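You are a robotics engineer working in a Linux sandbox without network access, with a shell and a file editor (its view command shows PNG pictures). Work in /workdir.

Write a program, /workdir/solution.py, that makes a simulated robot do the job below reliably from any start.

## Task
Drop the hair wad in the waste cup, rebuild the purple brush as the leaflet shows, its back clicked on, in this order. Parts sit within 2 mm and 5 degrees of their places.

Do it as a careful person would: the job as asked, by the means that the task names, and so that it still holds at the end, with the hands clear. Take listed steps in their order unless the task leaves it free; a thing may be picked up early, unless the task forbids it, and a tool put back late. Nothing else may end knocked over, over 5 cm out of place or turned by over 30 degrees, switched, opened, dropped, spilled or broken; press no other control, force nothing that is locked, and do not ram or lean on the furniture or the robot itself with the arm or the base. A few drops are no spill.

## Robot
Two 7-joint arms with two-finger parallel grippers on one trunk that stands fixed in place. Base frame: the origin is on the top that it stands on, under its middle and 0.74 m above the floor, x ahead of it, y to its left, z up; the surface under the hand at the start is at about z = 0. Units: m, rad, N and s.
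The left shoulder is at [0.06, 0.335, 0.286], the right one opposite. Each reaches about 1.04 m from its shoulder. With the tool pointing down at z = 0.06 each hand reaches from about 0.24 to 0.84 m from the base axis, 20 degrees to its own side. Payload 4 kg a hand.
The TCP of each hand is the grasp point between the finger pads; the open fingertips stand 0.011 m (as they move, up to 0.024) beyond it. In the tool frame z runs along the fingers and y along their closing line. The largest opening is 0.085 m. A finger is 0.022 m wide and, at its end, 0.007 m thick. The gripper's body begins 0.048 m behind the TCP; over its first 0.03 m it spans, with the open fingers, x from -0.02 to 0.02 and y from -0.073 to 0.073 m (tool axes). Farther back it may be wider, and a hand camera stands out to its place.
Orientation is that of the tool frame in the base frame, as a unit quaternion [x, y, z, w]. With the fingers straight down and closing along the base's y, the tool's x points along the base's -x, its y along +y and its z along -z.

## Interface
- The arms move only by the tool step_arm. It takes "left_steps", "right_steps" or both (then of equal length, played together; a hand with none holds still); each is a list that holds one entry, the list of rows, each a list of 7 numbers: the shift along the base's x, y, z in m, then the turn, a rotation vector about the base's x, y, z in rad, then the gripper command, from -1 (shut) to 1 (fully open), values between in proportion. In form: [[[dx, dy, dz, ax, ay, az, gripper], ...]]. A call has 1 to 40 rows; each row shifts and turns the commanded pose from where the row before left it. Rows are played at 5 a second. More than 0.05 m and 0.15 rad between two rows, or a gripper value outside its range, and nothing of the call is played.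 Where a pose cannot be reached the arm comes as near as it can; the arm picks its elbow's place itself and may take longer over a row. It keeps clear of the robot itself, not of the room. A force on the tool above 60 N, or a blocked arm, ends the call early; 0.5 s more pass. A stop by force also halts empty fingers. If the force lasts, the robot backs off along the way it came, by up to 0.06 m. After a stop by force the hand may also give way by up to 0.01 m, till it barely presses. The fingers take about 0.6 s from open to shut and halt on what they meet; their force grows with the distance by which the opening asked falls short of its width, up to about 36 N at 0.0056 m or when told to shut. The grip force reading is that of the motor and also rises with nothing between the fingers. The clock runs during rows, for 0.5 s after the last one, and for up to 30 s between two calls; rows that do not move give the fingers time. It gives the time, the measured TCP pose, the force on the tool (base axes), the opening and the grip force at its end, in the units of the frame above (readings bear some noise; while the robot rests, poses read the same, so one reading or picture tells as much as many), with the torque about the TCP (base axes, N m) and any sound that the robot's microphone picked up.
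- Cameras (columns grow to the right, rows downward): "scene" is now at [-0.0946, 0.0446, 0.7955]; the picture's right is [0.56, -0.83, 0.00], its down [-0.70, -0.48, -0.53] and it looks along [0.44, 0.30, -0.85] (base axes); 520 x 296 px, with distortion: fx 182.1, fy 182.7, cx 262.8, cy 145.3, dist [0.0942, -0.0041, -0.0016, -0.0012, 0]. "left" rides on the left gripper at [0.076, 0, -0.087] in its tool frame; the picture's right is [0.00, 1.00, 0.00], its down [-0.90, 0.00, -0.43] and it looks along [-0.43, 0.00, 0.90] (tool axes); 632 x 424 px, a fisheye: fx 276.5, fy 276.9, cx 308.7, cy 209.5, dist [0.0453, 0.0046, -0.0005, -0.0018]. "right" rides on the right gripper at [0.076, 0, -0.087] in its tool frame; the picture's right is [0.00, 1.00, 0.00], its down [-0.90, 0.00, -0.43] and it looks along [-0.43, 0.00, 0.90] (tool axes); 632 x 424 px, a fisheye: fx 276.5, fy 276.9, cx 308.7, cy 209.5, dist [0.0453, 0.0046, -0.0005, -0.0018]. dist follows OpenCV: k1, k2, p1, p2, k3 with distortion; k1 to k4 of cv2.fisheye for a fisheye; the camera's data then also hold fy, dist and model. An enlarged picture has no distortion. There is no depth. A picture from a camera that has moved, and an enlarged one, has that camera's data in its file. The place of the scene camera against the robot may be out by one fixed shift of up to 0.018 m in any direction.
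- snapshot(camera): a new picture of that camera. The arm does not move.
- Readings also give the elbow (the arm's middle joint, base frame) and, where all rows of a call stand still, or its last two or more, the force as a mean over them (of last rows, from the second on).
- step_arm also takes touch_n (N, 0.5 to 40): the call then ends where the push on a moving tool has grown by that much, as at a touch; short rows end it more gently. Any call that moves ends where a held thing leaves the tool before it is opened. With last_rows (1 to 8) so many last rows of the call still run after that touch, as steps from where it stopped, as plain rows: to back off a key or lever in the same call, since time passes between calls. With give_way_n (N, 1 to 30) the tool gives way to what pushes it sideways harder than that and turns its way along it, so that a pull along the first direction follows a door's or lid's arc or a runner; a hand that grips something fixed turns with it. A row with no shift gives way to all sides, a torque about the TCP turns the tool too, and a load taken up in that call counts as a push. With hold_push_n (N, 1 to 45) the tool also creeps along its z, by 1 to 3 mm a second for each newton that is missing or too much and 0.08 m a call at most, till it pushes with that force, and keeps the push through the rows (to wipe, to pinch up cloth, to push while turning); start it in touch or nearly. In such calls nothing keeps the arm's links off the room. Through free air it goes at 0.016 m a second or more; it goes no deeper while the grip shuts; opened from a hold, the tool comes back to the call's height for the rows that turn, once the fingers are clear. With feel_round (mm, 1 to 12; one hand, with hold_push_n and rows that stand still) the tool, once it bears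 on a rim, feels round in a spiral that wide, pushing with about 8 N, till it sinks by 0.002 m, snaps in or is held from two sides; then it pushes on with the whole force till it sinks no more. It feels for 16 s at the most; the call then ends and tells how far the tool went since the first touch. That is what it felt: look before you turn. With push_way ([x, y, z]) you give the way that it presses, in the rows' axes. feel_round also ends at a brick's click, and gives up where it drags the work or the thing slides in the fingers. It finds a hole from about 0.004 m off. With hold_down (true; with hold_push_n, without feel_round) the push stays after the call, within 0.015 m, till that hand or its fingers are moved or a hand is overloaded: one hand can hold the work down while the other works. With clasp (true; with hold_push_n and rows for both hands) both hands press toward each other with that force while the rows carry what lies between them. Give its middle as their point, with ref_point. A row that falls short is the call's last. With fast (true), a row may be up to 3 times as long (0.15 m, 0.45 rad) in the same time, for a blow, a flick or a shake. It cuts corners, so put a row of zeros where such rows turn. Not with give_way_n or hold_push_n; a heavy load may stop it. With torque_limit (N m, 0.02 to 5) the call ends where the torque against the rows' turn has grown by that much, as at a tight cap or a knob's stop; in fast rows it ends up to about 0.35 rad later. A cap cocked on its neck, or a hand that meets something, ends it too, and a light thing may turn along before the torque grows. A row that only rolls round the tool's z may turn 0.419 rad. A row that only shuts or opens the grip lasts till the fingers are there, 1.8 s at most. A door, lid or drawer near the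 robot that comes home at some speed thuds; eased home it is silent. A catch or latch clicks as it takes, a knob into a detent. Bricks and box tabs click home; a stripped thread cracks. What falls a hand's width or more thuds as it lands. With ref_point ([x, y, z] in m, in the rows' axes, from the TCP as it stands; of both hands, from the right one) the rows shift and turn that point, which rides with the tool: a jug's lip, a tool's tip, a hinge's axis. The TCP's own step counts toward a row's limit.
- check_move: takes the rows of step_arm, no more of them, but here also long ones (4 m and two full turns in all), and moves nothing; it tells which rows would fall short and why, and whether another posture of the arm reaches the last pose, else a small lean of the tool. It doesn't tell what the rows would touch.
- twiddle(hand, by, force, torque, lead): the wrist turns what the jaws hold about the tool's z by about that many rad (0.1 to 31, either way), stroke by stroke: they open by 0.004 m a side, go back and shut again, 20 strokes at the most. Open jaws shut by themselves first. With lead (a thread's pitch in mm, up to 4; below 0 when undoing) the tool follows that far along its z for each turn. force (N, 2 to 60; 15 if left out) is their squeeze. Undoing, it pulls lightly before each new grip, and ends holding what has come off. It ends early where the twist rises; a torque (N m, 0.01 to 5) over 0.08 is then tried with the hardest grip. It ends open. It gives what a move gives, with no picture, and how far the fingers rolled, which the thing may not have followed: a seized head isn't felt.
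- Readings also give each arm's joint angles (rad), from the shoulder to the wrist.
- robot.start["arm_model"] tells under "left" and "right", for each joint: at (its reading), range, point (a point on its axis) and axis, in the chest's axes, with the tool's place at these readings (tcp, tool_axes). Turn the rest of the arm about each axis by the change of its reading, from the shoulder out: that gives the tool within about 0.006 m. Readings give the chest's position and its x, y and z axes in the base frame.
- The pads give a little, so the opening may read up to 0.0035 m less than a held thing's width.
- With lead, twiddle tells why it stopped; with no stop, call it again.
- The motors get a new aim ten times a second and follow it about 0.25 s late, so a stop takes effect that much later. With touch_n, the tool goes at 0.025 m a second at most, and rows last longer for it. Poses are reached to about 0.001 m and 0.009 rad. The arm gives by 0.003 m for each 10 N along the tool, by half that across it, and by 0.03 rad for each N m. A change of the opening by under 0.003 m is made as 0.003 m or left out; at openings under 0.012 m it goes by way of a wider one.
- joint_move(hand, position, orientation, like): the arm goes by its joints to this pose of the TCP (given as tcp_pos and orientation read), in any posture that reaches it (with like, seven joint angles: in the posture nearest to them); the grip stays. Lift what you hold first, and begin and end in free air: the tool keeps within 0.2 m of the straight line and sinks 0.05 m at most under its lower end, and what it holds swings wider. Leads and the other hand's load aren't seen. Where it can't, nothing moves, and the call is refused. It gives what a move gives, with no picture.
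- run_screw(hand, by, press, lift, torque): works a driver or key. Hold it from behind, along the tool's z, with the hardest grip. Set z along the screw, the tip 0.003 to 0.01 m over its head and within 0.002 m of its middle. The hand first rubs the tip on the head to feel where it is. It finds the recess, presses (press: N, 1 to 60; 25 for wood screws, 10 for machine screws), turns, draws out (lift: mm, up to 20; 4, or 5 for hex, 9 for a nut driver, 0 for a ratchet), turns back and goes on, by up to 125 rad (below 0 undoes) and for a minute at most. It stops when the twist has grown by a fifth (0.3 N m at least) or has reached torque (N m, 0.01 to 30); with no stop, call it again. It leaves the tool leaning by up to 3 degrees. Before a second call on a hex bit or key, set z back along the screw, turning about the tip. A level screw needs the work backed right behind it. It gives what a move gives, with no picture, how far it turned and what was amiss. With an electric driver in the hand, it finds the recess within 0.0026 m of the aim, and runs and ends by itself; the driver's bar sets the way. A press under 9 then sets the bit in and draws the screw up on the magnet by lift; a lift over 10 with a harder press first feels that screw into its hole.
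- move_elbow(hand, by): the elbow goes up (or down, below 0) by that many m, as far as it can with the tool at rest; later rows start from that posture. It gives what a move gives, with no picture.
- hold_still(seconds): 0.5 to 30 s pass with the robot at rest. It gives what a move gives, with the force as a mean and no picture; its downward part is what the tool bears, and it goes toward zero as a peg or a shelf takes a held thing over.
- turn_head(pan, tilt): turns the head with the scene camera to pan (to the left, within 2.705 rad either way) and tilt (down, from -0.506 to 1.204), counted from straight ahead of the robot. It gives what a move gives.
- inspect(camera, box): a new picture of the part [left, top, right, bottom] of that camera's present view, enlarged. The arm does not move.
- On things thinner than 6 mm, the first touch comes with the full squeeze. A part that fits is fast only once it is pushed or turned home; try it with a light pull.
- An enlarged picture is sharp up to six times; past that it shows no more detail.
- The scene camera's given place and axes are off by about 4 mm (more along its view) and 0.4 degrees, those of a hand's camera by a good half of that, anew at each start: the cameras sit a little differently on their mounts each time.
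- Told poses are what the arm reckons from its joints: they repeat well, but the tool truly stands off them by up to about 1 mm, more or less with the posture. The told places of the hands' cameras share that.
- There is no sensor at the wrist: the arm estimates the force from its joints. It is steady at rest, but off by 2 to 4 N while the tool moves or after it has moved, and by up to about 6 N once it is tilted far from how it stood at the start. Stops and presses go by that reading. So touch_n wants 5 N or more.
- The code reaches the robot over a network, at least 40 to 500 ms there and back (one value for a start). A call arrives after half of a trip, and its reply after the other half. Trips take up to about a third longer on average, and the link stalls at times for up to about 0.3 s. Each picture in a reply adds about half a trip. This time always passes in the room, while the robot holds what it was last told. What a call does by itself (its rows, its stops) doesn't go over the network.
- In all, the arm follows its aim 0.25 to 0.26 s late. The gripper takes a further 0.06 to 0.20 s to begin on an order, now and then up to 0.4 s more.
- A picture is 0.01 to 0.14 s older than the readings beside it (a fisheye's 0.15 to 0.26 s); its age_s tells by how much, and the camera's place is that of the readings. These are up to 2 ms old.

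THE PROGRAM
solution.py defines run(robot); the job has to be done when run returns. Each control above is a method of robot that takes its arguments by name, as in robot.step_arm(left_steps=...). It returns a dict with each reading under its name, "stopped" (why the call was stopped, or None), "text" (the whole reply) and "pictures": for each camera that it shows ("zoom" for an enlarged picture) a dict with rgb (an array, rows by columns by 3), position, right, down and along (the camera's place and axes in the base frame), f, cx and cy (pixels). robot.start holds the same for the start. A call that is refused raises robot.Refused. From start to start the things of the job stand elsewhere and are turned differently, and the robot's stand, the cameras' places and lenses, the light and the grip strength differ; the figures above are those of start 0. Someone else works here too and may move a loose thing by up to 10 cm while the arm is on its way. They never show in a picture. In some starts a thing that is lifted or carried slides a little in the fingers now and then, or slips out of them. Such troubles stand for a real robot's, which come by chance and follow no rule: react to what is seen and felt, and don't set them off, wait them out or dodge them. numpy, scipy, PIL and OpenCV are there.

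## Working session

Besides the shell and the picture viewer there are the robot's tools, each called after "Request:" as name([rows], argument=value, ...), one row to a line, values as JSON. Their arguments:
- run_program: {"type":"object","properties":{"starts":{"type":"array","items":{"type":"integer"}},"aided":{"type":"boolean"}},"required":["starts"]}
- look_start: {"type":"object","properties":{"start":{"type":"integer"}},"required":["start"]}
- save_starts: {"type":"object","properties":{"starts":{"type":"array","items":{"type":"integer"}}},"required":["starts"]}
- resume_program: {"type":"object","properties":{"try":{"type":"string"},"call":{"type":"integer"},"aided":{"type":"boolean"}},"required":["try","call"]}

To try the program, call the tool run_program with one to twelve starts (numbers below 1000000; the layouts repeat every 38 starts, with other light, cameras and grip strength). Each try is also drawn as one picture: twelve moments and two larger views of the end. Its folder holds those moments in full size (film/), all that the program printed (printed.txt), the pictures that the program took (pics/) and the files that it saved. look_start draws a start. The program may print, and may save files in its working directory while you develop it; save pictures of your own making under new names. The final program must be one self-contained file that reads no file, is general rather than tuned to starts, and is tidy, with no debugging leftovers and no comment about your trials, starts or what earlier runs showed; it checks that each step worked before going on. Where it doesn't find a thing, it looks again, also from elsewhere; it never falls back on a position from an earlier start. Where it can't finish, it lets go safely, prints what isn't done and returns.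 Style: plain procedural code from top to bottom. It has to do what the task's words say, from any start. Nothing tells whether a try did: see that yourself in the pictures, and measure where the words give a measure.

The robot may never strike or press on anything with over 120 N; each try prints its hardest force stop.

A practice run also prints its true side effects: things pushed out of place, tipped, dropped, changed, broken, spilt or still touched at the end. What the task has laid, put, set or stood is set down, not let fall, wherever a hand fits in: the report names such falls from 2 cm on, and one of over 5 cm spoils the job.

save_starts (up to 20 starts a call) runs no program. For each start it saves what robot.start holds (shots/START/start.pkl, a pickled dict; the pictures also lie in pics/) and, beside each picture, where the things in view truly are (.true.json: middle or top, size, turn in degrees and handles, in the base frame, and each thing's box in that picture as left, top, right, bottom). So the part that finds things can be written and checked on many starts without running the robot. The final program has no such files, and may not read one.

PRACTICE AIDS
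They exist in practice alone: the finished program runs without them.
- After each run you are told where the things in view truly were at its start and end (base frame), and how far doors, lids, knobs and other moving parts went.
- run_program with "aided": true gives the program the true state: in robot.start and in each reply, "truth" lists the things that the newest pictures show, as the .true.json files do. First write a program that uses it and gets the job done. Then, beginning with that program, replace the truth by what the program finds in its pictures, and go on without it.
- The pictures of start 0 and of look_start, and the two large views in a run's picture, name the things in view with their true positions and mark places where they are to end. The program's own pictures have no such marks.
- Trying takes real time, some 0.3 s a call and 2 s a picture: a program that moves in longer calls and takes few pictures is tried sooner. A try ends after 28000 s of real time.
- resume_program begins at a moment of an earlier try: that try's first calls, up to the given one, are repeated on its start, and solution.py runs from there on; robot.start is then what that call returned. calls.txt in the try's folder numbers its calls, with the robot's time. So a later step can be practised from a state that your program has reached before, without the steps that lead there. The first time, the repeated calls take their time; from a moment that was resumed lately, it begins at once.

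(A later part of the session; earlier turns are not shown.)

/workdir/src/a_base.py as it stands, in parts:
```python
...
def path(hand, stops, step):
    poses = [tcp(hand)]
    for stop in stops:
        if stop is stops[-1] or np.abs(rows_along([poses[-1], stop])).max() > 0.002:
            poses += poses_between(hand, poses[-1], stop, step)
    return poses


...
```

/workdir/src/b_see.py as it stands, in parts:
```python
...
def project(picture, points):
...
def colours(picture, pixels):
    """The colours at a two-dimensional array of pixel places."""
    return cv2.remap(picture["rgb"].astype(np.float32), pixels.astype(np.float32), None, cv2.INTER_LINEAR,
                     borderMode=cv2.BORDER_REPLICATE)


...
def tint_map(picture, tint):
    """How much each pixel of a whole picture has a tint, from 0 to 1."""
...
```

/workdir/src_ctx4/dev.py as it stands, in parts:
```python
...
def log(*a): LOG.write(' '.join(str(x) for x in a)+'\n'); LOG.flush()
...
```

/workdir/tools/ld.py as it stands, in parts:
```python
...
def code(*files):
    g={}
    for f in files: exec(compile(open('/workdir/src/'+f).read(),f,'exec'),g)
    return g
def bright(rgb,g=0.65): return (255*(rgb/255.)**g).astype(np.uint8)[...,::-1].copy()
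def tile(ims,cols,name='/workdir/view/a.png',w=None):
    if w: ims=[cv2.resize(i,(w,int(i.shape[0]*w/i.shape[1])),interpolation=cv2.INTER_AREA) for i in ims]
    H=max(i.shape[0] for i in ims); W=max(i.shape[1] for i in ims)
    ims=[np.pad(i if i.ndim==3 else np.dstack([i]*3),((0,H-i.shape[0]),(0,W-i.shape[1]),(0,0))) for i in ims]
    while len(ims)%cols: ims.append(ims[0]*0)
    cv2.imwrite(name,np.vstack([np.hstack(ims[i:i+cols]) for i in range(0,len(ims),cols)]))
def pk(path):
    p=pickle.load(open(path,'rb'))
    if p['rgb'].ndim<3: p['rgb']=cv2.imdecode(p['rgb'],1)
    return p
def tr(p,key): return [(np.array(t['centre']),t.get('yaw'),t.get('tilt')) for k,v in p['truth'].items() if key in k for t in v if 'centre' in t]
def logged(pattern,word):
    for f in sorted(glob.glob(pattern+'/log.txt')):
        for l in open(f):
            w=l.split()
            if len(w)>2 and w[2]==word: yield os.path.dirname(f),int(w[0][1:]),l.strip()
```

```bash
cd /workdir && ls runs/025_start8/p0[4-6]*.pkl; ls runs/025_start34/p2*.pkl | tail -8; python3 - <<'EOF'
import sys; sys.path.insert(0,'tools')
from ld import *
a=sorted(glob.glob('runs/025_start8/p*.pkl'))
b=[f for f in sorted(glob.glob('runs/025_start34/p*.pkl'))]
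fs=['runs/025_start25/p060.pkl','runs/025_start25/p066.pkl',a[-1],a[-2],'runs/025_start2/p115.pkl','runs/025_start2/p138.pkl']
for f in fs: p=pk(f); print(f,tr(p,'hairbrush'),tr(p,'wad'))
tile([bright(pk(f)['rgb']) for f in fs],2)
EOF
```

```text
runs/025_start8/p050.pkl
runs/025_start8/p052.pkl
runs/025_start34/p202.pkl
runs/025_start34/p217.pkl
runs/025_start25/p060.pkl [(array([0.327, 0.291, 0.059]), 92.0, 0)] [(array([0.324, 0.363, 0.081]), 92.0, 0)]
runs/025_start25/p066.pkl [(array([0.327, 0.291, 0.059]), 92.0, 0)] [(array([0.324, 0.363, 0.081]), 92.0, 0)]
runs/025_start8/p133.pkl [(array([ 0.425, -0.03 ,  0.017]), 0.0, 0)] [(array([ 0.373, -0.053,  0.022]), 117.0, 20)]
runs/025_start8/p129.pkl [(array([ 0.425, -0.03 ,  0.017]), 0.0, 0)] [(array([ 0.373, -0.053,  0.022]), 117.0, 20)]
runs/025_start2/p115.pkl [(array([ 0.474, -0.04 ,  0.017]), 0.0, 0)] [(array([0.357, 0.233, 0.035]), 8.0, 58)]
runs/025_start2/p138.pkl [(array([ 0.474, -0.04 ,  0.017]), 0.0, 0)] [(array([0.371, 0.228, 0.036]), 4.0, 70)]
```

View /workdir/view/a.png

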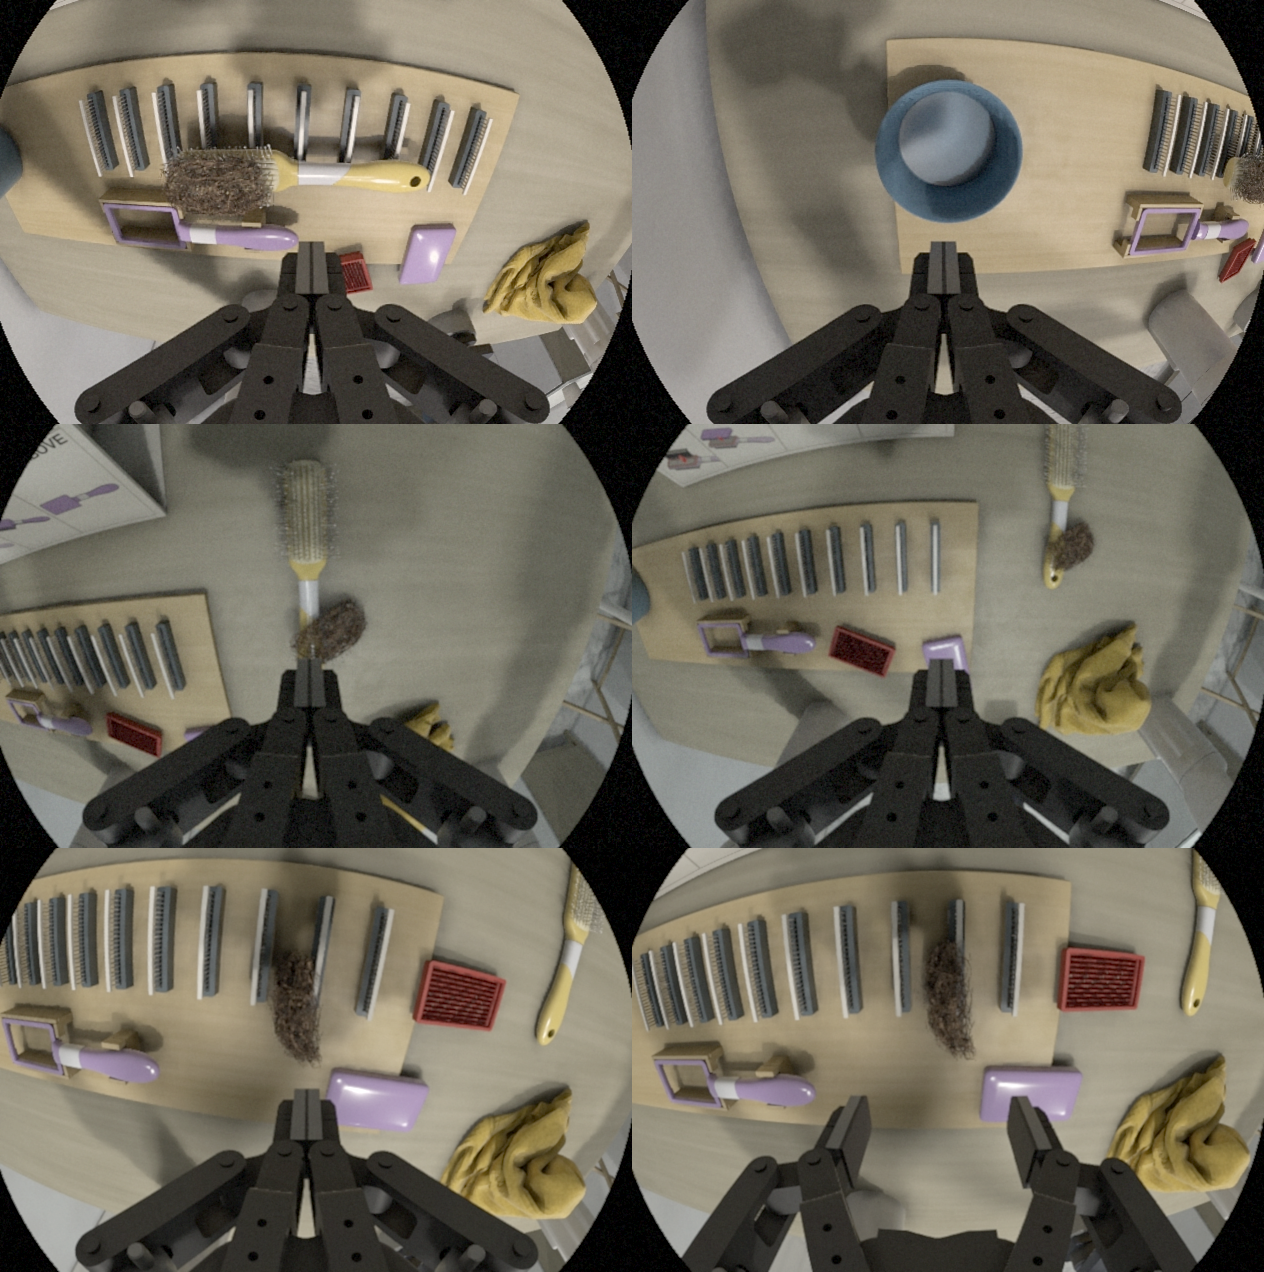

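```bash
cd /workdir; awk '/^#246/{f=1} f' runs/025_start33/log.txt | cut -c1-170; python3 - <<'EOF'
import sys; sys.path.insert(0,'tools')
from ld import *
a=[f for f in sorted(glob.glob('runs/025_start33/p*.pkl')) if int(f[-7:-4])>=250]
print(a)
ims=[]
for f in a[:6]:
    p=pk(f); ims.append(cv2.resize(bright(p['rgb'])[0:300,120:500],None,fx=1.3,fy=1.3))
tile(ims,3)
EOF
```

```text
#246 t344 search brush [297.0 157.0 26.0] y1.0 t0.0 s0.55 T[([300, 148, 37], 0.0, 88)]
#250 t347 search brush [273.0 154.0 26.0] y-179.0 t0.0 s0.56 T[([300, 148, 37], 0.0, 88)]
#250 t347 find_in_depth brush [273.0 154.0 26.0] y-179.0 t0.0 T[([300, 148, 37], 0.0, 88)]
#251 t347 best_grasp brush of 132: ('left', np.float64(0.0), '[285.0 154.2 40.9] y-179.0 t180.0', 0.05)
#255 t358 close_on left [285.0 153.6 40.4] y-178.7 t179.9 w0.0167 cost 0.0
  #259 stop stopped in row 9 (left hand): the force on the tool changed  [0.2906, 0.616, 0.0405] 0.0167 0.2513
#261 t371 set_down left [290.0 615.6 40.4] y0.3 t179.9
   moved #265 hairbrush [0.3, 0.148, 0.037] [0.276, 0.601, 0.029] -167.0 0
#265 t374 search brush [275.0 600.0 26.0] y-167.0 t0.0 s0.67 T[([276, 601, 29], -167.0, 0)]
#269 t381 search brush [277.0 600.0 26.0] y-167.0 t0.0 s0.75 T[([276, 601, 29], -167.0, 0)]
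#269 t381 find_in_depth brush [277.0 600.0 26.0] y-167.0 t0.0 T[([276, 601, 29], -167.0, 0)]
#269 SETBACK in return_brush the yellow brush is not back in its place
#269 t381 put_back None
#273 t383 search brush [276.0 600.0 26.0] y-167.0 t0.0 s0.74 T[([276, 601, 29], -167.0, 0)]
#273 t383 find_in_depth brush [276.0 600.0 26.0] y-167.0 t0.0 T[([276, 601, 29], -167.0, 0)]
#274 t383 best_grasp brush of 132: ('left', np.float64(1.4), '[281.7 601.3 42.5] y-167.0 t165.0', 0.05)
#278 t389 close_on left [281.5 601.7 42.3] y-167.1 t164.7 w0.0196 cost 1.4
  #282 stop stopped in row 9 (left hand): the force on the tool changed  [0.2968, 0.615, 0.0426] 0.0196 0.2513
#284 t404 set_down left [296.3 614.6 42.3] y-0.1 t164.7
   moved #288 hairbrush [0.276, 0.601, 0.029] [0.301, 0.615, 0.029] 0.0 0
#288 t406 search brush [303.0 614.0 26.0] y0.0 t0.0 s0.68 T[([301, 615, 29], 0.0, 0)]
#288 t406 find_in_depth brush [303.0 614.0 26.0] y0.0 t0.0 T[([301, 615, 29], 0.0, 0)]
#288 t406 return_brush None
wall {'step_arm': 532, 'joint_move': 12, 'snapshot': 89, 'inspect': 8, 'check_move': 18} cpu 14
['runs/025_start33/p250.pkl', 'runs/025_start33/p265.pkl', 'runs/025_start33/p269.pkl', 'runs/025_start33/p273.pkl', 'runs/025_start33/p288.pkl']
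```

View /workdir/view/a.png

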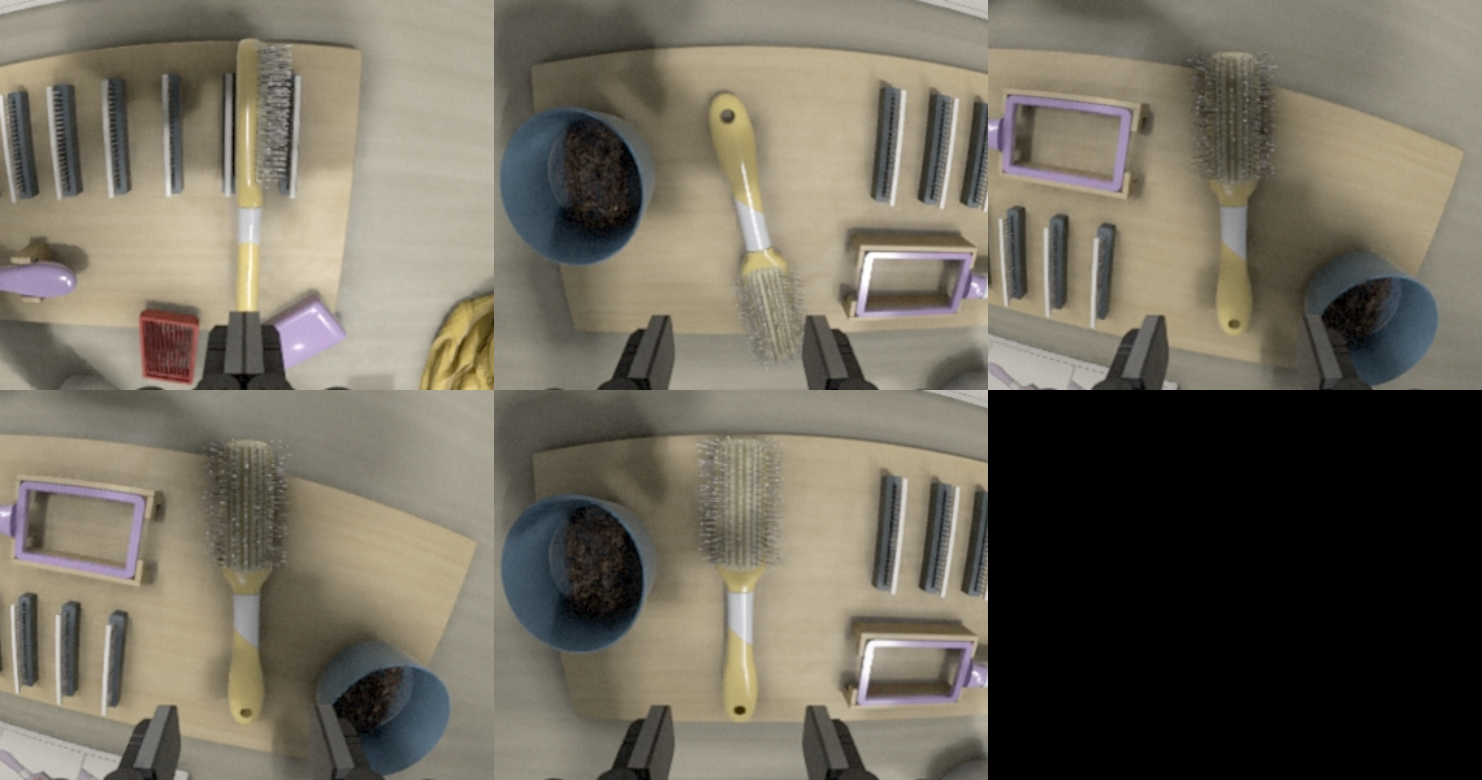

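```bash
cd /workdir; cat > tools/t14.py <<'EOF'
import sys; sys.path.insert(0,'/workdir/tools')
from ld import *
globals().update(code('a_base.py','b_see.py','b2_comb.py','c_plan.py'))
out=[];ims=[]
for d,n,l in logged('runs/02[2-9]*','wad_in_cup'):
    p=pk(f'{d}/p{n:03d}.pkl'); cup=p['seen']['cup']; w=tr(p,'wad')[0][0]
    inside=np.linalg.norm(w[:2]-cup[0][:2])<0.04 and w[2]<0.08
    x,y=np.mgrid[-40:41:2,-40:41:2]*0.001; m=np.hypot(x,y)<0.04
    px=project(p,cup[0]+np.stack([x,y,0*x],-1)).astype(np.float32)
    hair=cv2.remap(tint_map(p,'hair'),px,None,1)[m].mean(); c=np.log(colours(dict(p,rgb=cv2.GaussianBlur(p['rgb'],(0,0),1)),px)+4)[m]
    rb=c[:,0]-c[:,2]
    out.append((inside,round(float(hair),2),round(float(np.mean(rb>0.1)),2),round(float(np.mean(rb>0)),2),np.round(np.percentile(rb,[10,50,90]),2).tolist(),d[5:],n))
seen=set()
for o in sorted(out):
    if (o[0],o[5]) not in seen: print(*o); seen.add((o[0],o[5]))
EOF
python3 tools/t14.py
```

```text
False 0.0 0.0 0.0 [-0.92, -0.39, -0.27] 025_start22 106
False 0.0 0.0 0.0 [-0.91, -0.35, -0.24] 024_start37 196
False 0.0 0.0 0.0 [-0.89, -0.37, -0.24] 025_start34 173
False 0.0 0.0 0.0 [-0.87, -0.35, -0.21] 025_start33 110
False 0.0 0.0 0.0 [-0.78, -0.26, -0.14] 025_start25 72
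False 0.0 0.0 0.0 [-0.75, -0.32, -0.18] 025_start2 134
True 0.09 0.31 0.36 [-0.68, -0.22, 0.36] 022_start16 71
True 0.09 0.35 0.4 [-0.61, -0.15, 0.35] 022_start10 71
True 0.12 0.38 0.41 [-0.52, -0.06, 0.44] 022_start25 71
True 0.13 0.34 0.43 [-0.6, -0.1, 0.31] 024_start33 75
True 0.13 0.35 0.39 [-0.57, -0.17, 0.46] 022_start4 71
True 0.13 0.36 0.42 [-0.6, -0.1, 0.34] 024_start10 75
True 0.14 0.3 0.35 [-0.66, -0.16, 0.34] 022_start8 71
True 0.17 0.38 0.45 [-0.65, -0.12, 0.32] 025_start22 142
True 0.19 0.37 0.42 [-0.68, -0.12, 0.36] 024_start8 96
True 0.19 0.38 0.45 [-0.62, -0.1, 0.34] 025_start33 228
True 0.2 0.39 0.43 [-0.54, -0.06, 0.53] 022_start21 74
True 0.2 0.44 0.49 [-0.51, -0.01, 0.45] 024_start25 75
True 0.21 0.35 0.37 [-0.6, -0.13, 0.48] 022_start2 74
True 0.21 0.36 0.43 [-0.62, -0.1, 0.39] 025_start37 153
True 0.21 0.41 0.46 [-0.56, -0.05, 0.42] 024_start17 75
True 0.22 0.39 0.44 [-0.6, -0.09, 0.4] 024_start14 75
True 0.22 0.42 0.46 [-0.61, -0.06, 0.42] 024_start4 75
True 0.27 0.35 0.36 [-0.57, -0.22, 0.44] 025_start34 198
```

```bash
cd /workdir; ls; wc -l src/*.py; cat tools/build.sh; cat tools/ed.py; cat src/a_base.py
```

```text
__pycache__
pics
runs
shots
solution.py
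src
src_ctx2
src_ctx3
src_ctx4
start0
tools
view
  226 src/a_base.py
   78 src/b2_comb.py
  290 src/b_see.py
  318 src/c_plan.py
   91 src/d_wad.py
   76 src/dev.py
  155 src/e_parts.py
  152 src/f_rows.py
   40 src/g_main.py
   18 src/x1.py
   19 src/x2.py
   21 src/x3.py
   24 src/x4.py
   15 src/x5.py
    6 src/x6.py
    7 src/x7.py
   33 src/x8.py
   11 src/x_survey.py
    7 src/xa.py
   12 src/xb.py
   24 src/xdrop.py
   15 src/xlib.py
   26 src/xmain.py
 1664 total
#!/bin/bash
# usage: build.sh last-file... ; always starts with the base files
cd /workdir/src; cat a_base.py b_see.py b2_comb.py c_plan.py d_wad.py e_parts.py f_rows.py "$@" > ../solution.py; python3 -m py_compile ../solution.py; python3 ../tools/names.py
def sub(f,a,b):
    s=open('/workdir/src/'+f).read(); assert s.count(a)==1,(f,a,s.count(a)); open('/workdir/src/'+f,'w').write(s.replace(a,b))
def cut(f,a,b,new):
    s=open('/workdir/src/'+f).read(); assert s.count(a)==1,(f,a,s.count(a)); i=s.index(a); j=s.index(b,i+1) if b else len(s); open('/workdir/src/'+f,'w').write(s[:i]+new+s[j:])
"""Drop the hair wad in the waste cup, then rebuild the purple brush: cushion, ten pin rows, back.

A pose is a pair (position, rotation matrix) in the base frame. A thing's own x runs along its
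length and its z is up. Lengths are in m; angles are in degrees where they are written as numbers.
"""
from collections import namedtuple
from itertools import product

import cv2
import numpy as np
from scipy.ndimage import gaussian_filter, gaussian_filter1d, map_coordinates
from scipy.optimize import least_squares
from scipy.spatial.transform import Rotation

UP = np.array([0.0, 0.0, 1.0])
DOWN = np.diag([-1.0, 1.0, -1.0])
SHOULDER = {"left": np.array([0.06, 0.33, 0.286]), "right": np.array([0.06, -0.33, 0.286])}
WRIST = 0.3095                                  # from the wrist's centre to the TCP
NEAREST, FARTHEST = 0.252, 0.72                 # the wrist's reach from its shoulder
CAMERA = np.array([0.076, 0.0, -0.087])         # a hand camera's place in the tool frame

BOARD_TOP = 0.012
HALF = {"cushion": (0.0455, 0.026, 0.008), "back": (0.049, 0.029, 0.007), "row": (0.041, 0.002, 0.0155),
        "brush": (0.112, 0.022, 0.017), "wad": (0.041, 0.024, 0.011), "cup": (0.052, 0.052, 0.055)}
# Per thing: how high over its support it is looked for, and the least score that counts as seen.
LOOKS = {"frame": (0.028, 0.5), "cushion": (0.011, 0.4), "back": (0.008, 0.55),
         "brush": (0.014, 0.42), "wad": (0.012, 0.4), "cup": (0.055, 0.4)}
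NECK, WAD_ON_BRUSH = np.array([-0.012, 0.0, 0.0]), np.array([0.073, 0.0, 0.025])    # in the brush's frame
GRIPS = {"cushion": (0.04, 0.056), "back": (0.05, 0.062), "row": (0.002, 0.0055), "brush": (0.009, 0.031),
         "wad": (0.03, 0.058)}                  # the widths that show a thing to be held
LEAN = 12                                       # the left hand's lean over the frame, to keep its wrist in reach
REST = {"left": np.array([0.34, 0.6, 0.25]), "right": np.array([0.32, -0.36, 0.25])}

# A way to grip a thing: what speaks against it, the hand, its pose and opening on the way down, the
# widths that show a hold, by how much the fingertips may be stopped short by what lies below, and
# the thing's middle in the tool frame.
Grasp = namedtuple("Grasp", "cost hand tool opening widths slack load", defaults=[0.0, np.zeros(3)])

SEEN = {}                                       # each thing's pose as last seen
STOCK = set(range(10))                          # the holders whose rows have not been touched
NOW = {}                                        # the newest readings
SOUNDS = []                                     # what the microphone has picked up
HELD = {}                                       # for a hand that holds something, its grasp
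MISSED = []                                     # the tool poses of grasps that failed
TRAIL = np.zeros(3)                             # where a held thing last was
OPENING = {"left": 0.085, "right": 0.085}       # the openings last asked for
MOUNT = np.zeros(6)                             # the left camera's shift and turn on its mount


class Setback(Exception):
    """A step went wrong, and may be tried again."""


# ---------------------------------------------------------------- poses

def turn(vector):
    return Rotation.from_rotvec(vector).as_matrix()


def turn_between(a, b):
    return Rotation.from_matrix(b @ a.T).as_rotvec()


def yawed(degrees):
    return turn(UP * np.radians(degrees))


def yaw_of(R):
    return np.degrees(np.arctan2(R[1, 0], R[0, 0]))


def tilt_of(R):
    return np.degrees(np.arccos(np.clip(R[2, 2], -1, 1)))


def leaning(degrees):
    """The tool over a thing, closing across it, with the camera and the wrist toward its +x."""
    return yawed(180) @ turn([0, -np.radians(degrees), 0]) @ DOWN


def at(pose, points):
    """Points of a pose's own frame in the base frame."""
    return np.asarray(points, float) @ pose[1].T + pose[0]


def within(pose, points):
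    """Points of the base frame in a pose's own frame."""
    return (np.asarray(points, float) - pose[0]) @ pose[1]


def shifted(pose, by):
    return pose[0] + by, pose[1]


def nudged(pose, change):
    """A pose shifted and turned in its own axes by six numbers."""
    return at(pose, change[:3]), pose[1] @ turn(change[3:])


def reversed_(pose):
    return pose[0], pose[1] @ yawed(180)


def backed(tool, distance):
    """A tool pose drawn back along the fingers."""
    return at(tool, [0, 0, -distance]), tool[1]


def relative(tool, pose):
    return within(tool, pose[0]), tool[1].T @ pose[1]


def carrying(held, pose):
    """The tool's pose that brings a thing, held at a pose in the tool frame, to a pose."""
    R = pose[1] @ held[1].T
    return pose[0] - R @ held[0], R


def unit(vector):
    return vector / np.linalg.norm(vector)


# ---------------------------------------------------------------- arms

def tcp(hand):
    return np.array(NOW[hand + "_tcp_pos"], float), Rotation.from_quat(NOW[hand + "_orientation"]).as_matrix()


def wrist(hand, pose):
    return at(pose, [0, 0, -WRIST]) - SHOULDER[hand]


def reach(hand, pose):
    return np.linalg.norm(wrist(hand, pose))


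def bearing(hand, pose):
    return np.arctan2(*wrist(hand, pose)[1::-1])


def roll_and_lean(hand, pose):
    """The tool's turn about the vertical, wound as the last joint's range allows, and its lean."""
    axis = np.cross(-UP, pose[1][:, 2])
    sine = np.linalg.norm(axis)
    lean = axis * np.arctan2(sine, -pose[1][2, 2]) / max(sine, 1e-9)
    roll = np.radians(yaw_of(turn(-lean) @ pose[1] @ DOWN)) - bearing(hand, pose)
    return roll % (2 * np.pi) - 2 * np.pi + bearing(hand, pose), lean


def reachable(hand, pose):
    unwound = np.degrees(bearing(hand, pose) - roll_and_lean(hand, pose)[0])
    return NEAREST < reach(hand, pose) < FARTHEST and 15 < unwound < 345


def rows_along(poses):
    return [np.r_[b[0] - a[0], turn_between(a[1], b[1])] for a, b in zip(poses, poses[1:])]


def poses_between(hand, start, end, step):
    """Poses a row apart along a straight line, bowed out where the wrist would come too near its shoulder."""
    (roll0, lean0), (roll1, lean1) = roll_and_lean(hand, start), roll_and_lean(hand, end)
    nearest = min(NEAREST + 0.004, reach(hand, start), reach(hand, end))
    swing = abs(roll1 - roll0) + np.linalg.norm(lean1 - lean0)
    count = int(max(np.linalg.norm(end[0] - start[0]) / step, swing / 0.14)) + 1
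    while True:
        poses = []
        for t in np.arange(1, count) / count:
            R = turn(lean0 + t * (lean1 - lean0)) @ turn(UP * (roll0 + t * (roll1 - roll0))) @ DOWN
            pose = start[0] + t * (end[0] - start[0]), R
            while reach(hand, pose) < nearest - 0.001:
                pose = shifted(pose, 0.002 * unit(wrist(hand, pose) * [1, 1, 0]))
            poses.append(pose)
        if np.all(np.linalg.norm(np.reshape(rows_along([start, *poses, end]), (-1, 2, 3)), axis=2) < [0.049, 0.148]):
            return poses + [end]
        count += 1


def path(hand, stops, step):
    poses = [tcp(hand)]
    for stop in stops:
        if stop is stops[-1] or np.abs(rows_along([poses[-1], stop])).max() > 0.002:
            poses += poses_between(hand, poses[-1], stop, step)
    return poses


def steps(hand, rows):
    command = float(np.clip(2 * OPENING[hand] / 0.085 - 1, -1, 1))
    return {hand + "_steps": [[[float(v) for v in row] + [command] for row in rows]]}


def play(robot, hand, rows, **options):
    """Play rows; tell whether all of them ran."""
    for first in range(0, len(rows), 40):
        reply = robot.step_arm(**steps(hand, rows[first:first + 40]), **options)
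        NOW.update(reply)
        SOUNDS.append(str(reply.get("heard")))
        if hand in HELD:
            TRAIL[:] = tcp(hand)[0]
        if NOW["stopped"]:
            return False
    return True


def go(robot, hand, *stops, step=0.04, **options):
    return play(robot, hand, rows_along(path(hand, stops, step)), **options)


def grip(robot, hand, opening):
    OPENING[hand] = opening
    play(robot, hand, [np.zeros(6)])
    return NOW[hand + "_gripper_width"]


def unfold(robot, hand, pose):
    """Come down from the wall shelf, then go to a pose in the plain, elbow-up posture."""
    down = (pose[0] - tcp(hand)[0]) * [1, 0, 1]
    play(robot, hand, [np.r_[down / 8, 0, 0, 0]] * 8)
    side = -1 if hand == "left" else 1
    spin = np.pi - bearing(hand, pose) + roll_and_lean(hand, pose)[0]
    posture = [side * bearing(hand, pose), 0.2, 0.0, 1.7, 0.0, 1.25, side * spin]
    NOW.update(robot.joint_move(hand=hand, position=pose[0].tolist(), like=[float(q) for q in posture],
                                orientation=Rotation.from_matrix(pose[1]).as_quat().tolist()))
    if NOW["stopped"]:
        raise Setback(NOW["stopped"])
```

```bash
cd /workdir; cat src/b_see.py
```

```text
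# ---------------------------------------------------------------- pictures

def camera_pose(picture):
    axes = np.c_[picture["right"], picture["down"], picture["along"]]
    return nudged((np.array(picture["position"]), axes), picture.get("mount", MOUNT))


def project(picture, points):
    x, y, z = np.moveaxis(within(camera_pose(picture), points), -1, 0)
    if picture.get("model") != "fisheye":
        return np.stack([picture["cx"] + picture["f"] * x / z, picture["cy"] + picture["f"] * y / z], -1)
    radius = np.hypot(x, y) + 1e-12
    angle = np.arctan2(radius, z)
    scale = angle * np.polyval(np.r_[picture["dist"][::-1], 1], angle ** 2) / radius
    return np.stack([picture["cx"] + picture["f"] * x * scale, picture["cy"] + picture["fy"] * y * scale], -1)


def colours(picture, pixels):
    """The colours at a two-dimensional array of pixel places."""
    return cv2.remap(picture["rgb"].astype(np.float32), pixels.astype(np.float32), None, cv2.INTER_LINEAR,
                     borderMode=cv2.BORDER_REPLICATE)


def in_view(picture, pixels):
    height, width = picture["rgb"].shape[:2]
    u, v = pixels[..., 0], pixels[..., 1]
    inside = (u > 2) & (v > 2) & (u < width - 3) & (v < height - 3)
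    if picture.get("model") == "fisheye":
        inside &= np.hypot(u - picture["cx"], v - picture["cy"]) < 1.13 * picture["f"]
    return inside


def look(robot):
    play(robot, "left", [np.zeros(6)])
    return dict(robot.snapshot(camera="left")["pictures"]["left"])


def look_closely(robot, points):
    """An enlarged picture round these points."""
    play(robot, "left", [np.zeros(6)])
    first = robot.start["pictures"]["left"]
    then = np.array(robot.start["left_tcp_pos"]), Rotation.from_quat(robot.start["left_orientation"]).as_matrix()
    pixels = project(first, at(then, within(tcp("left"), points)))
    size = np.array(first["rgb"].shape[1::-1])
    half = np.clip(np.ptp(pixels, axis=0).max() / 2 + 14, 53, size[1] / 2 - 1)
    middle = np.clip((pixels.min(0) + pixels.max(0)) / 2, half, size - half)
    box = [int(v) for v in np.r_[middle - half, middle + half]]
    return dict(robot.inspect(camera="left", box=box)["pictures"]["zoom"])


# ---------------------------------------------------------------- finding things

def ramp(value, low, high):
    return np.clip((value - low) / (high - low), 0, 1).astype(np.float32)


def tint_map(picture, tint):
    """How much each pixel of a whole picture has a tint, from 0 to 1."""
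    maps = picture.setdefault("maps", {})
    if not maps:
        red, green, blue = np.moveaxis(np.log(cv2.GaussianBlur(picture["rgb"].astype(np.float32), (0, 0), 0.7) + 4), -1, 0)
        red, blue = red - green, blue - green
        light = green - cv2.medianBlur((40 * green).astype(np.uint8), 151) / 40
        grain = cv2.blur(np.abs(green - cv2.medianBlur(green, 5)), (7, 7))
        maps["red"] = ramp(red, 0.25, 0.45)
        maps["purple"] = ramp(np.minimum(red + blue, blue), -0.07, 0.13)
        maps["blue"] = ramp(blue - red, 0.1, 0.3)
        maps["yellow"] = ramp(blue, -0.2, -0.55) * ramp(blue, -0.85, -0.7) * ramp(light, -0.5, -0.1)
        maps["white"] = ramp(blue, -0.35, -0.05) * ramp(blue, 0.25, 0.15) * ramp(light, -0.5, 0.1)
        maps["hair"] = (ramp(light, -0.3, -0.7) * ramp(grain, 0.012, 0.03) * ramp(red - blue, 0.15, 0.3)
                        * ramp(red - blue, 1.0, 0.8))
        maps["litter"] = np.maximum.reduce([maps["red"], ramp(blue, 0.05, 0.15), ramp(blue, -0.5, -0.6), maps["hair"]])
    return maps[tint]


def slab(x, y, half_length, half_width, middle=0.0):
    return (np.abs(x - middle) <= half_length) & (np.abs(y) <= half_width)


def pattern(name, x, y):
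    """Where a thing shows which tint, seen from above: (tint, area with it, area without it)."""
    if name == "brush":
        shaft = slab(x, y, 0.04, 0.011, -0.07) | slab(x, y, 0.007, 0.011, 0.012)
        band = slab(x, y, 0.015, 0.009, -0.012)
        return [("yellow", shaft, slab(x, y, 0.07, 0.022, -0.05)), ("white", band, slab(x, y, 0.04, 0.018, -0.02))]
    if name == "cup":
        return [("blue", np.hypot(x, y) < 0.052, np.hypot(x, y) < 0.066)]
    if name == "frame":
        rim = slab(x, y, 0.049, 0.029) & ~slab(x, y, 0.043, 0.023)
        return [("purple", rim, slab(x, y, 0.056, 0.036)),
                ("purple", slab(x, y, 0.035, 0.011, -0.14), slab(x, y, 0.035, 0.025, -0.14))]
    tint, (length, width) = {"cushion": ("red", (0.0455, 0.026)), "back": ("purple", (0.049, 0.029)),
                             "wad": ("hair", (0.041, 0.024))}[name]
    return [(tint, slab(x, y, length, width), slab(x, y, length + 0.01, width + 0.01))]


def match(picture, name, centre, span, yaws, step):
    """The best level pose for a thing's pattern within a span round a centre, and its score."""
    size = int({"brush": 0.125, "frame": 0.18}.get(name, 0.07) / step)
    count = int(span / step) + size
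    x, y = np.mgrid[-count:count + 1, -count:count + 1] * step
    pixels = project(picture, centre + np.stack([x, y, 0 * x], -1)).astype(np.float32)
    seen = in_view(picture, pixels)
    near = slice(count - size, count + size + 1)
    views = {tint: seen * cv2.remap(tint_map(picture, tint), pixels, None, cv2.INTER_LINEAR)
             for tint, _, _ in pattern(name, 0.0, 0.0)}
    best = -1.0, None
    for yaw in yaws:
        cos, sin = np.cos(np.radians(yaw)), np.sin(np.radians(yaw))
        parts = pattern(name, (cos * x + sin * y)[near, near], (cos * y - sin * x)[near, near])
        scores = 1.0
        for tint, inner, outer in parts:
            kernel = inner / inner.sum() - (outer & ~inner) / (outer & ~inner).sum()
            contrast = cv2.matchTemplate(views[tint], kernel.astype(np.float32), cv2.TM_CCORR)
            scores = scores * np.maximum(contrast, 0) ** (1 / len(parts))
        i, j = np.unravel_index(np.argmax(scores), scores.shape)
        if scores[i, j] > best[0]:
            best = scores[i, j], (centre + [x[i + size, 0], y[0, j + size], 0], yawed(yaw))
    return best


def search(picture, name, near, span):
    """The level pose of a thing that lies within a span of a point, or None where it is not seen."""
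    height, least = LOOKS[name]
    turns = {"cup": 1, "brush": 360, "frame": 360}.get(name, 180)
    _, (place, R) = match(picture, name, np.r_[near[:2], floor(near) + height], span, range(0, turns, 5), 0.003)
    if np.abs(place - near)[:2].max() > span - 0.004:
        return None
    ray = place - camera_pose(picture)[0]
    yaws = [0] if name == "cup" else yaw_of(R) + np.arange(-5, 5.1)
    found = []
    for rise in 0.0, 0.017, 0.034:
        centre = place + ray / ray[2] * (floor(place) + height + rise - place[2])
        score, pose = match(picture, name, centre, 0.008, yaws, 0.001)
        found.append((score - 3 * rise, pose))
        if not overlaps(name, pose):
            break
    score, pose = max(found, key=lambda option: option[0])
    return pose if score > least else None


# ---------------------------------------------------------------- measuring by edges

def outline(rings, eye, sides=(0, 1, 2, 3), hole=False):
    """Points on the silhouette of a stack of rectangles (half length, half width, height), seen from
    an eye in their own frame, each with its edge's direction and the way out of the material."""
    rings = np.array(rings)
    edges = []
    for side in sides:
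        axis, sign = side % 2, 1 if side < 2 else -1
        slope = (rings[:, axis] - sign * eye[axis]) / (eye[2] - rings[:, 2])
        ring = rings[np.argmin(slope) if hole else np.argmax(slope)]
        out, along = sign * np.eye(3)[axis], np.eye(3)[1 - axis]
        for t in np.linspace(-1, 1, 24 if axis else 14) * (rings[:, 1 - axis].min() - 0.005):
            edges.append([out * ring[axis] + along * t + UP * ring[2], along, -out if hole else out])
    return edges


def edges_of(name, eye, opening):
    """A thing's edges; the cushion is no wider than the opening of the fingers that squash it."""
    if name == "frame":
        edges = (outline([(0.049, 0.0292, 0.0)], eye, sides=(1, 3))
                 + outline([(0.0428, 0.024, 0.0), (0.0428, 0.024, -0.006)], eye, hole=True))
    elif name == "cushion":
        rings = np.array([(0.0457, 0.026, 0.008), (0.0457, 0.026, 0.0), (0.041, 0.0198, -0.008)])
        edges = outline(rings * [1, min(1.0, opening / 0.052), 1], eye)
    else:
        edges = outline([(0.0465, 0.0268, 0.007), (0.0478, 0.028, 0.0062), (0.0485, 0.0287, 0.004),
                         (0.049, 0.0287, -0.007)], eye)
    return np.moveaxis(np.array(edges), 1, 0)


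def edge_tint(name, rgb):
    red, green, blue = np.moveaxis(rgb, -1, 0)
    if name == "cushion":
        return (red - np.maximum(green, blue)) / (red + green + 20)
    return (blue - green) / (blue + green + 20)


def trace(picture, name, pose, edges, span):
    """For each edge point the pixel, within a span across the edge, where the thing's tint ends;
    with the picture's way across the edge there, and whether the edge is clear."""
    points, along, out = edges
    pixels = project(picture, at(pose, points))
    tangent = project(picture, at(pose, points + 0.001 * along)) - pixels
    tangent /= np.linalg.norm(tangent, axis=1)[:, None]
    normal = tangent[:, ::-1] * [-1, 1]
    normal *= np.sign(np.sum(normal * (project(picture, at(pose, points + 0.001 * out)) - pixels), 1))[:, None]
    pitch = max(0.5, span * picture["f"] / np.linalg.norm(pose[0] - picture["position"]) / 14)
    offsets = np.arange(-26, 27) * pitch
    line = pixels[:, None] + offsets[:, None] * normal[:, None]
    profile = np.mean([colours(picture, line + k * tangent[:, None]) for k in (-3, -1.5, 0, 1.5, 3)], 0)
    tint = gaussian_filter1d(edge_tint(name, profile), 2, axis=1)
    drop = tint[:, 6:-18] - tint[:, 18:-6]
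    index = np.argmax(drop, 1) + 12
    window = np.take_along_axis(profile, (index[:, None] + np.arange(-10, 11))[..., None], 1) ** 2.2
    outside = window[:, -3:].mean(1, keepdims=True)
    contrast = window[:, :3].mean(1, keepdims=True) - outside
    share = np.clip(np.sum((window - outside) * contrast, 2) / (np.sum(contrast ** 2, 2) + 1e-9), 0, 1)
    found = pixels + (offsets[index] + (share.sum(1) - 10.5) * pitch)[:, None] * normal
    return found, normal, (drop.max(1) > 0.05) & in_view(picture, found)


def softened(misfits, span):
    """Misfits in units of their doubt, the large ones toned down. A whole edge is good to about 0.2 mm."""
    return misfits / (1 + (6 * misfits / span) ** 2) ** 0.25 / 0.001


def fit(pictures, name, guess, doubt, spans=(0.008, 0.004, 0.002, 0.001), mount_doubt=1e-6):
    """Fit a thing's pose, and the camera's place on its mount, to the thing's edges in pictures.
    The doubts are how far the guesses may be out. Gives the pose, the mount and the share of edge that fits."""
    start = np.r_[np.zeros(6), MOUNT]
    doubts = np.r_[doubt, np.ones(6) * mount_doubt]
    state = start
    for span in spans:
        pose, traced = nudged(guess, state[:6]), []
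        for picture in pictures:
            picture = dict(picture, mount=state[6:])
            edges = edges_of(name, within(pose, camera_pose(picture)[0]), picture.get("squeezed", 0.085))
            scale = np.linalg.norm(pose[0] - picture["position"]) / picture["f"]
            traced.append((picture, edges[0], scale) + trace(picture, name, pose, edges, span))

        def misfits(values):
            moved = nudged(guess, values[:6])
            return np.concatenate([
                scale * np.sum((project(dict(seen, mount=values[6:]), at(moved, points)) - found) * normal, 1)[clear]
                for seen, points, scale, found, normal, clear in traced])

        state = least_squares(lambda values: np.r_[softened(misfits(values), span), (values - start) / doubts],
                              state, x_scale=np.minimum(doubts, 0.001)).x
    share = np.sum(np.abs(misfits(state)) < 0.0006) / sum(len(item[1]) for item in traced)
    return nudged(guess, state[:6]), state[6:], share


# ---------------------------------------------------------------- seeing pin rows

def greyness(rgb):
    """How much colours are of the rows' neutral grey, from 0 to 1."""
    red, green, blue = np.moveaxis(rgb, -1, 0)
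    return ramp((np.abs(red - green) + np.abs(blue - green)) / (green + 10), 0.45, 0.15) * ramp(green, 25, 60)


def sampled(picture, pose, x, y):
    """The colours on a grid level with the top of a row at this pose."""
    x, y = np.meshgrid(x, y, indexing="ij")
    return colours(picture, project(picture, at(pose, np.stack([x, y, 0 * x + 0.0155], -1))))


def spine_at(picture, pose):
    """The pose of a row that stands within 2 mm to either side of a pose, or None."""
    across = np.arange(-58, 59) * 0.0001
    profile = np.log(sampled(picture, pose, np.linspace(-0.036, 0.03, 23), across).min(-1) + 8).mean(0)
    left, middle, right = [np.correlate(profile, np.repeat(weights, 11) / 11 / sum(weights)) for weights in (
        [1, 1, 0, 0, 0, 0, 0], [0, 0, 1, 1, 1, 0, 0], [0, 0, 0, 0, 0, 1, 1])]
    best = np.argmax(2 * middle - left - right)
    if middle[best] - max(left[best], right[best]) < 0.15:
        return None
    return shifted(pose, pose[1][:, 1] * across[best + 38])


def bar_end(picture, point, half, way):
    """The pixel, near a point, where a grey bar of this half width ends, going up (-1) or down (1) the
    picture; and how clear that end is. A pin, being thin, may also lean to either side."""
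    along, across = np.mgrid[-130:131, -50:51] * 0.0001
    scale = picture["f"] / within(camera_pose(picture), point)[2]
    pixels = project(picture, point) + scale * np.stack([across, way * along], -1)
    x, y = along[110:-110, 22:-22], np.abs(across[110:-110, 22:-22])
    grey = greyness(colours(picture, pixels))
    before, beyond, beside = [cv2.matchTemplate(grey, (area / area.sum()).astype(np.float32), cv2.TM_CCORR) for area in (
        (y < half) & (x < 0), (y < half) & (x > 0), (np.abs(y - half - 0.0005) < 0.0003) & (x < 0))]
    scores = before - np.maximum(beyond, beside) if half < 0.001 else before * (before - beyond) * (np.arange(45) == 22)
    i, j = np.unravel_index(np.argmax(scores), scores.shape)
    return pixels[i + 20, j + 28], scores[i, j]


def fit_ends(picture, guess):
    """The pose of a row in the fingers, from its nearest pin's tip and the two ends of its spine."""
    points = np.array([[0.0375, 0.0, -0.0308], [0.041, 0.0, -0.003], [-0.041, 0.0, 0.0]])
    top = shifted(guess, 0.0155 * guess[1][:, 2])
    found, scores = zip(*[bar_end(picture, point, *bar) for point, bar in zip(
        at(top, points), [(0.0006, -1), (0.0018, -1), (0.0012, 1)])])
    doubts = np.array([0.003, 0.0003, 0.003, 0.05, 0.06, 0.001])
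    blur = 0.001 * picture["f"]
    change = least_squares(lambda change: np.r_[
        (project(picture, at(nudged(top, change), points)) - found).ravel() / blur, change / doubts],
        np.zeros(6), x_scale=doubts).x
    top = nudged(top, change)
    return shifted(top, -0.0155 * top[1][:, 2]), np.array(scores)
```

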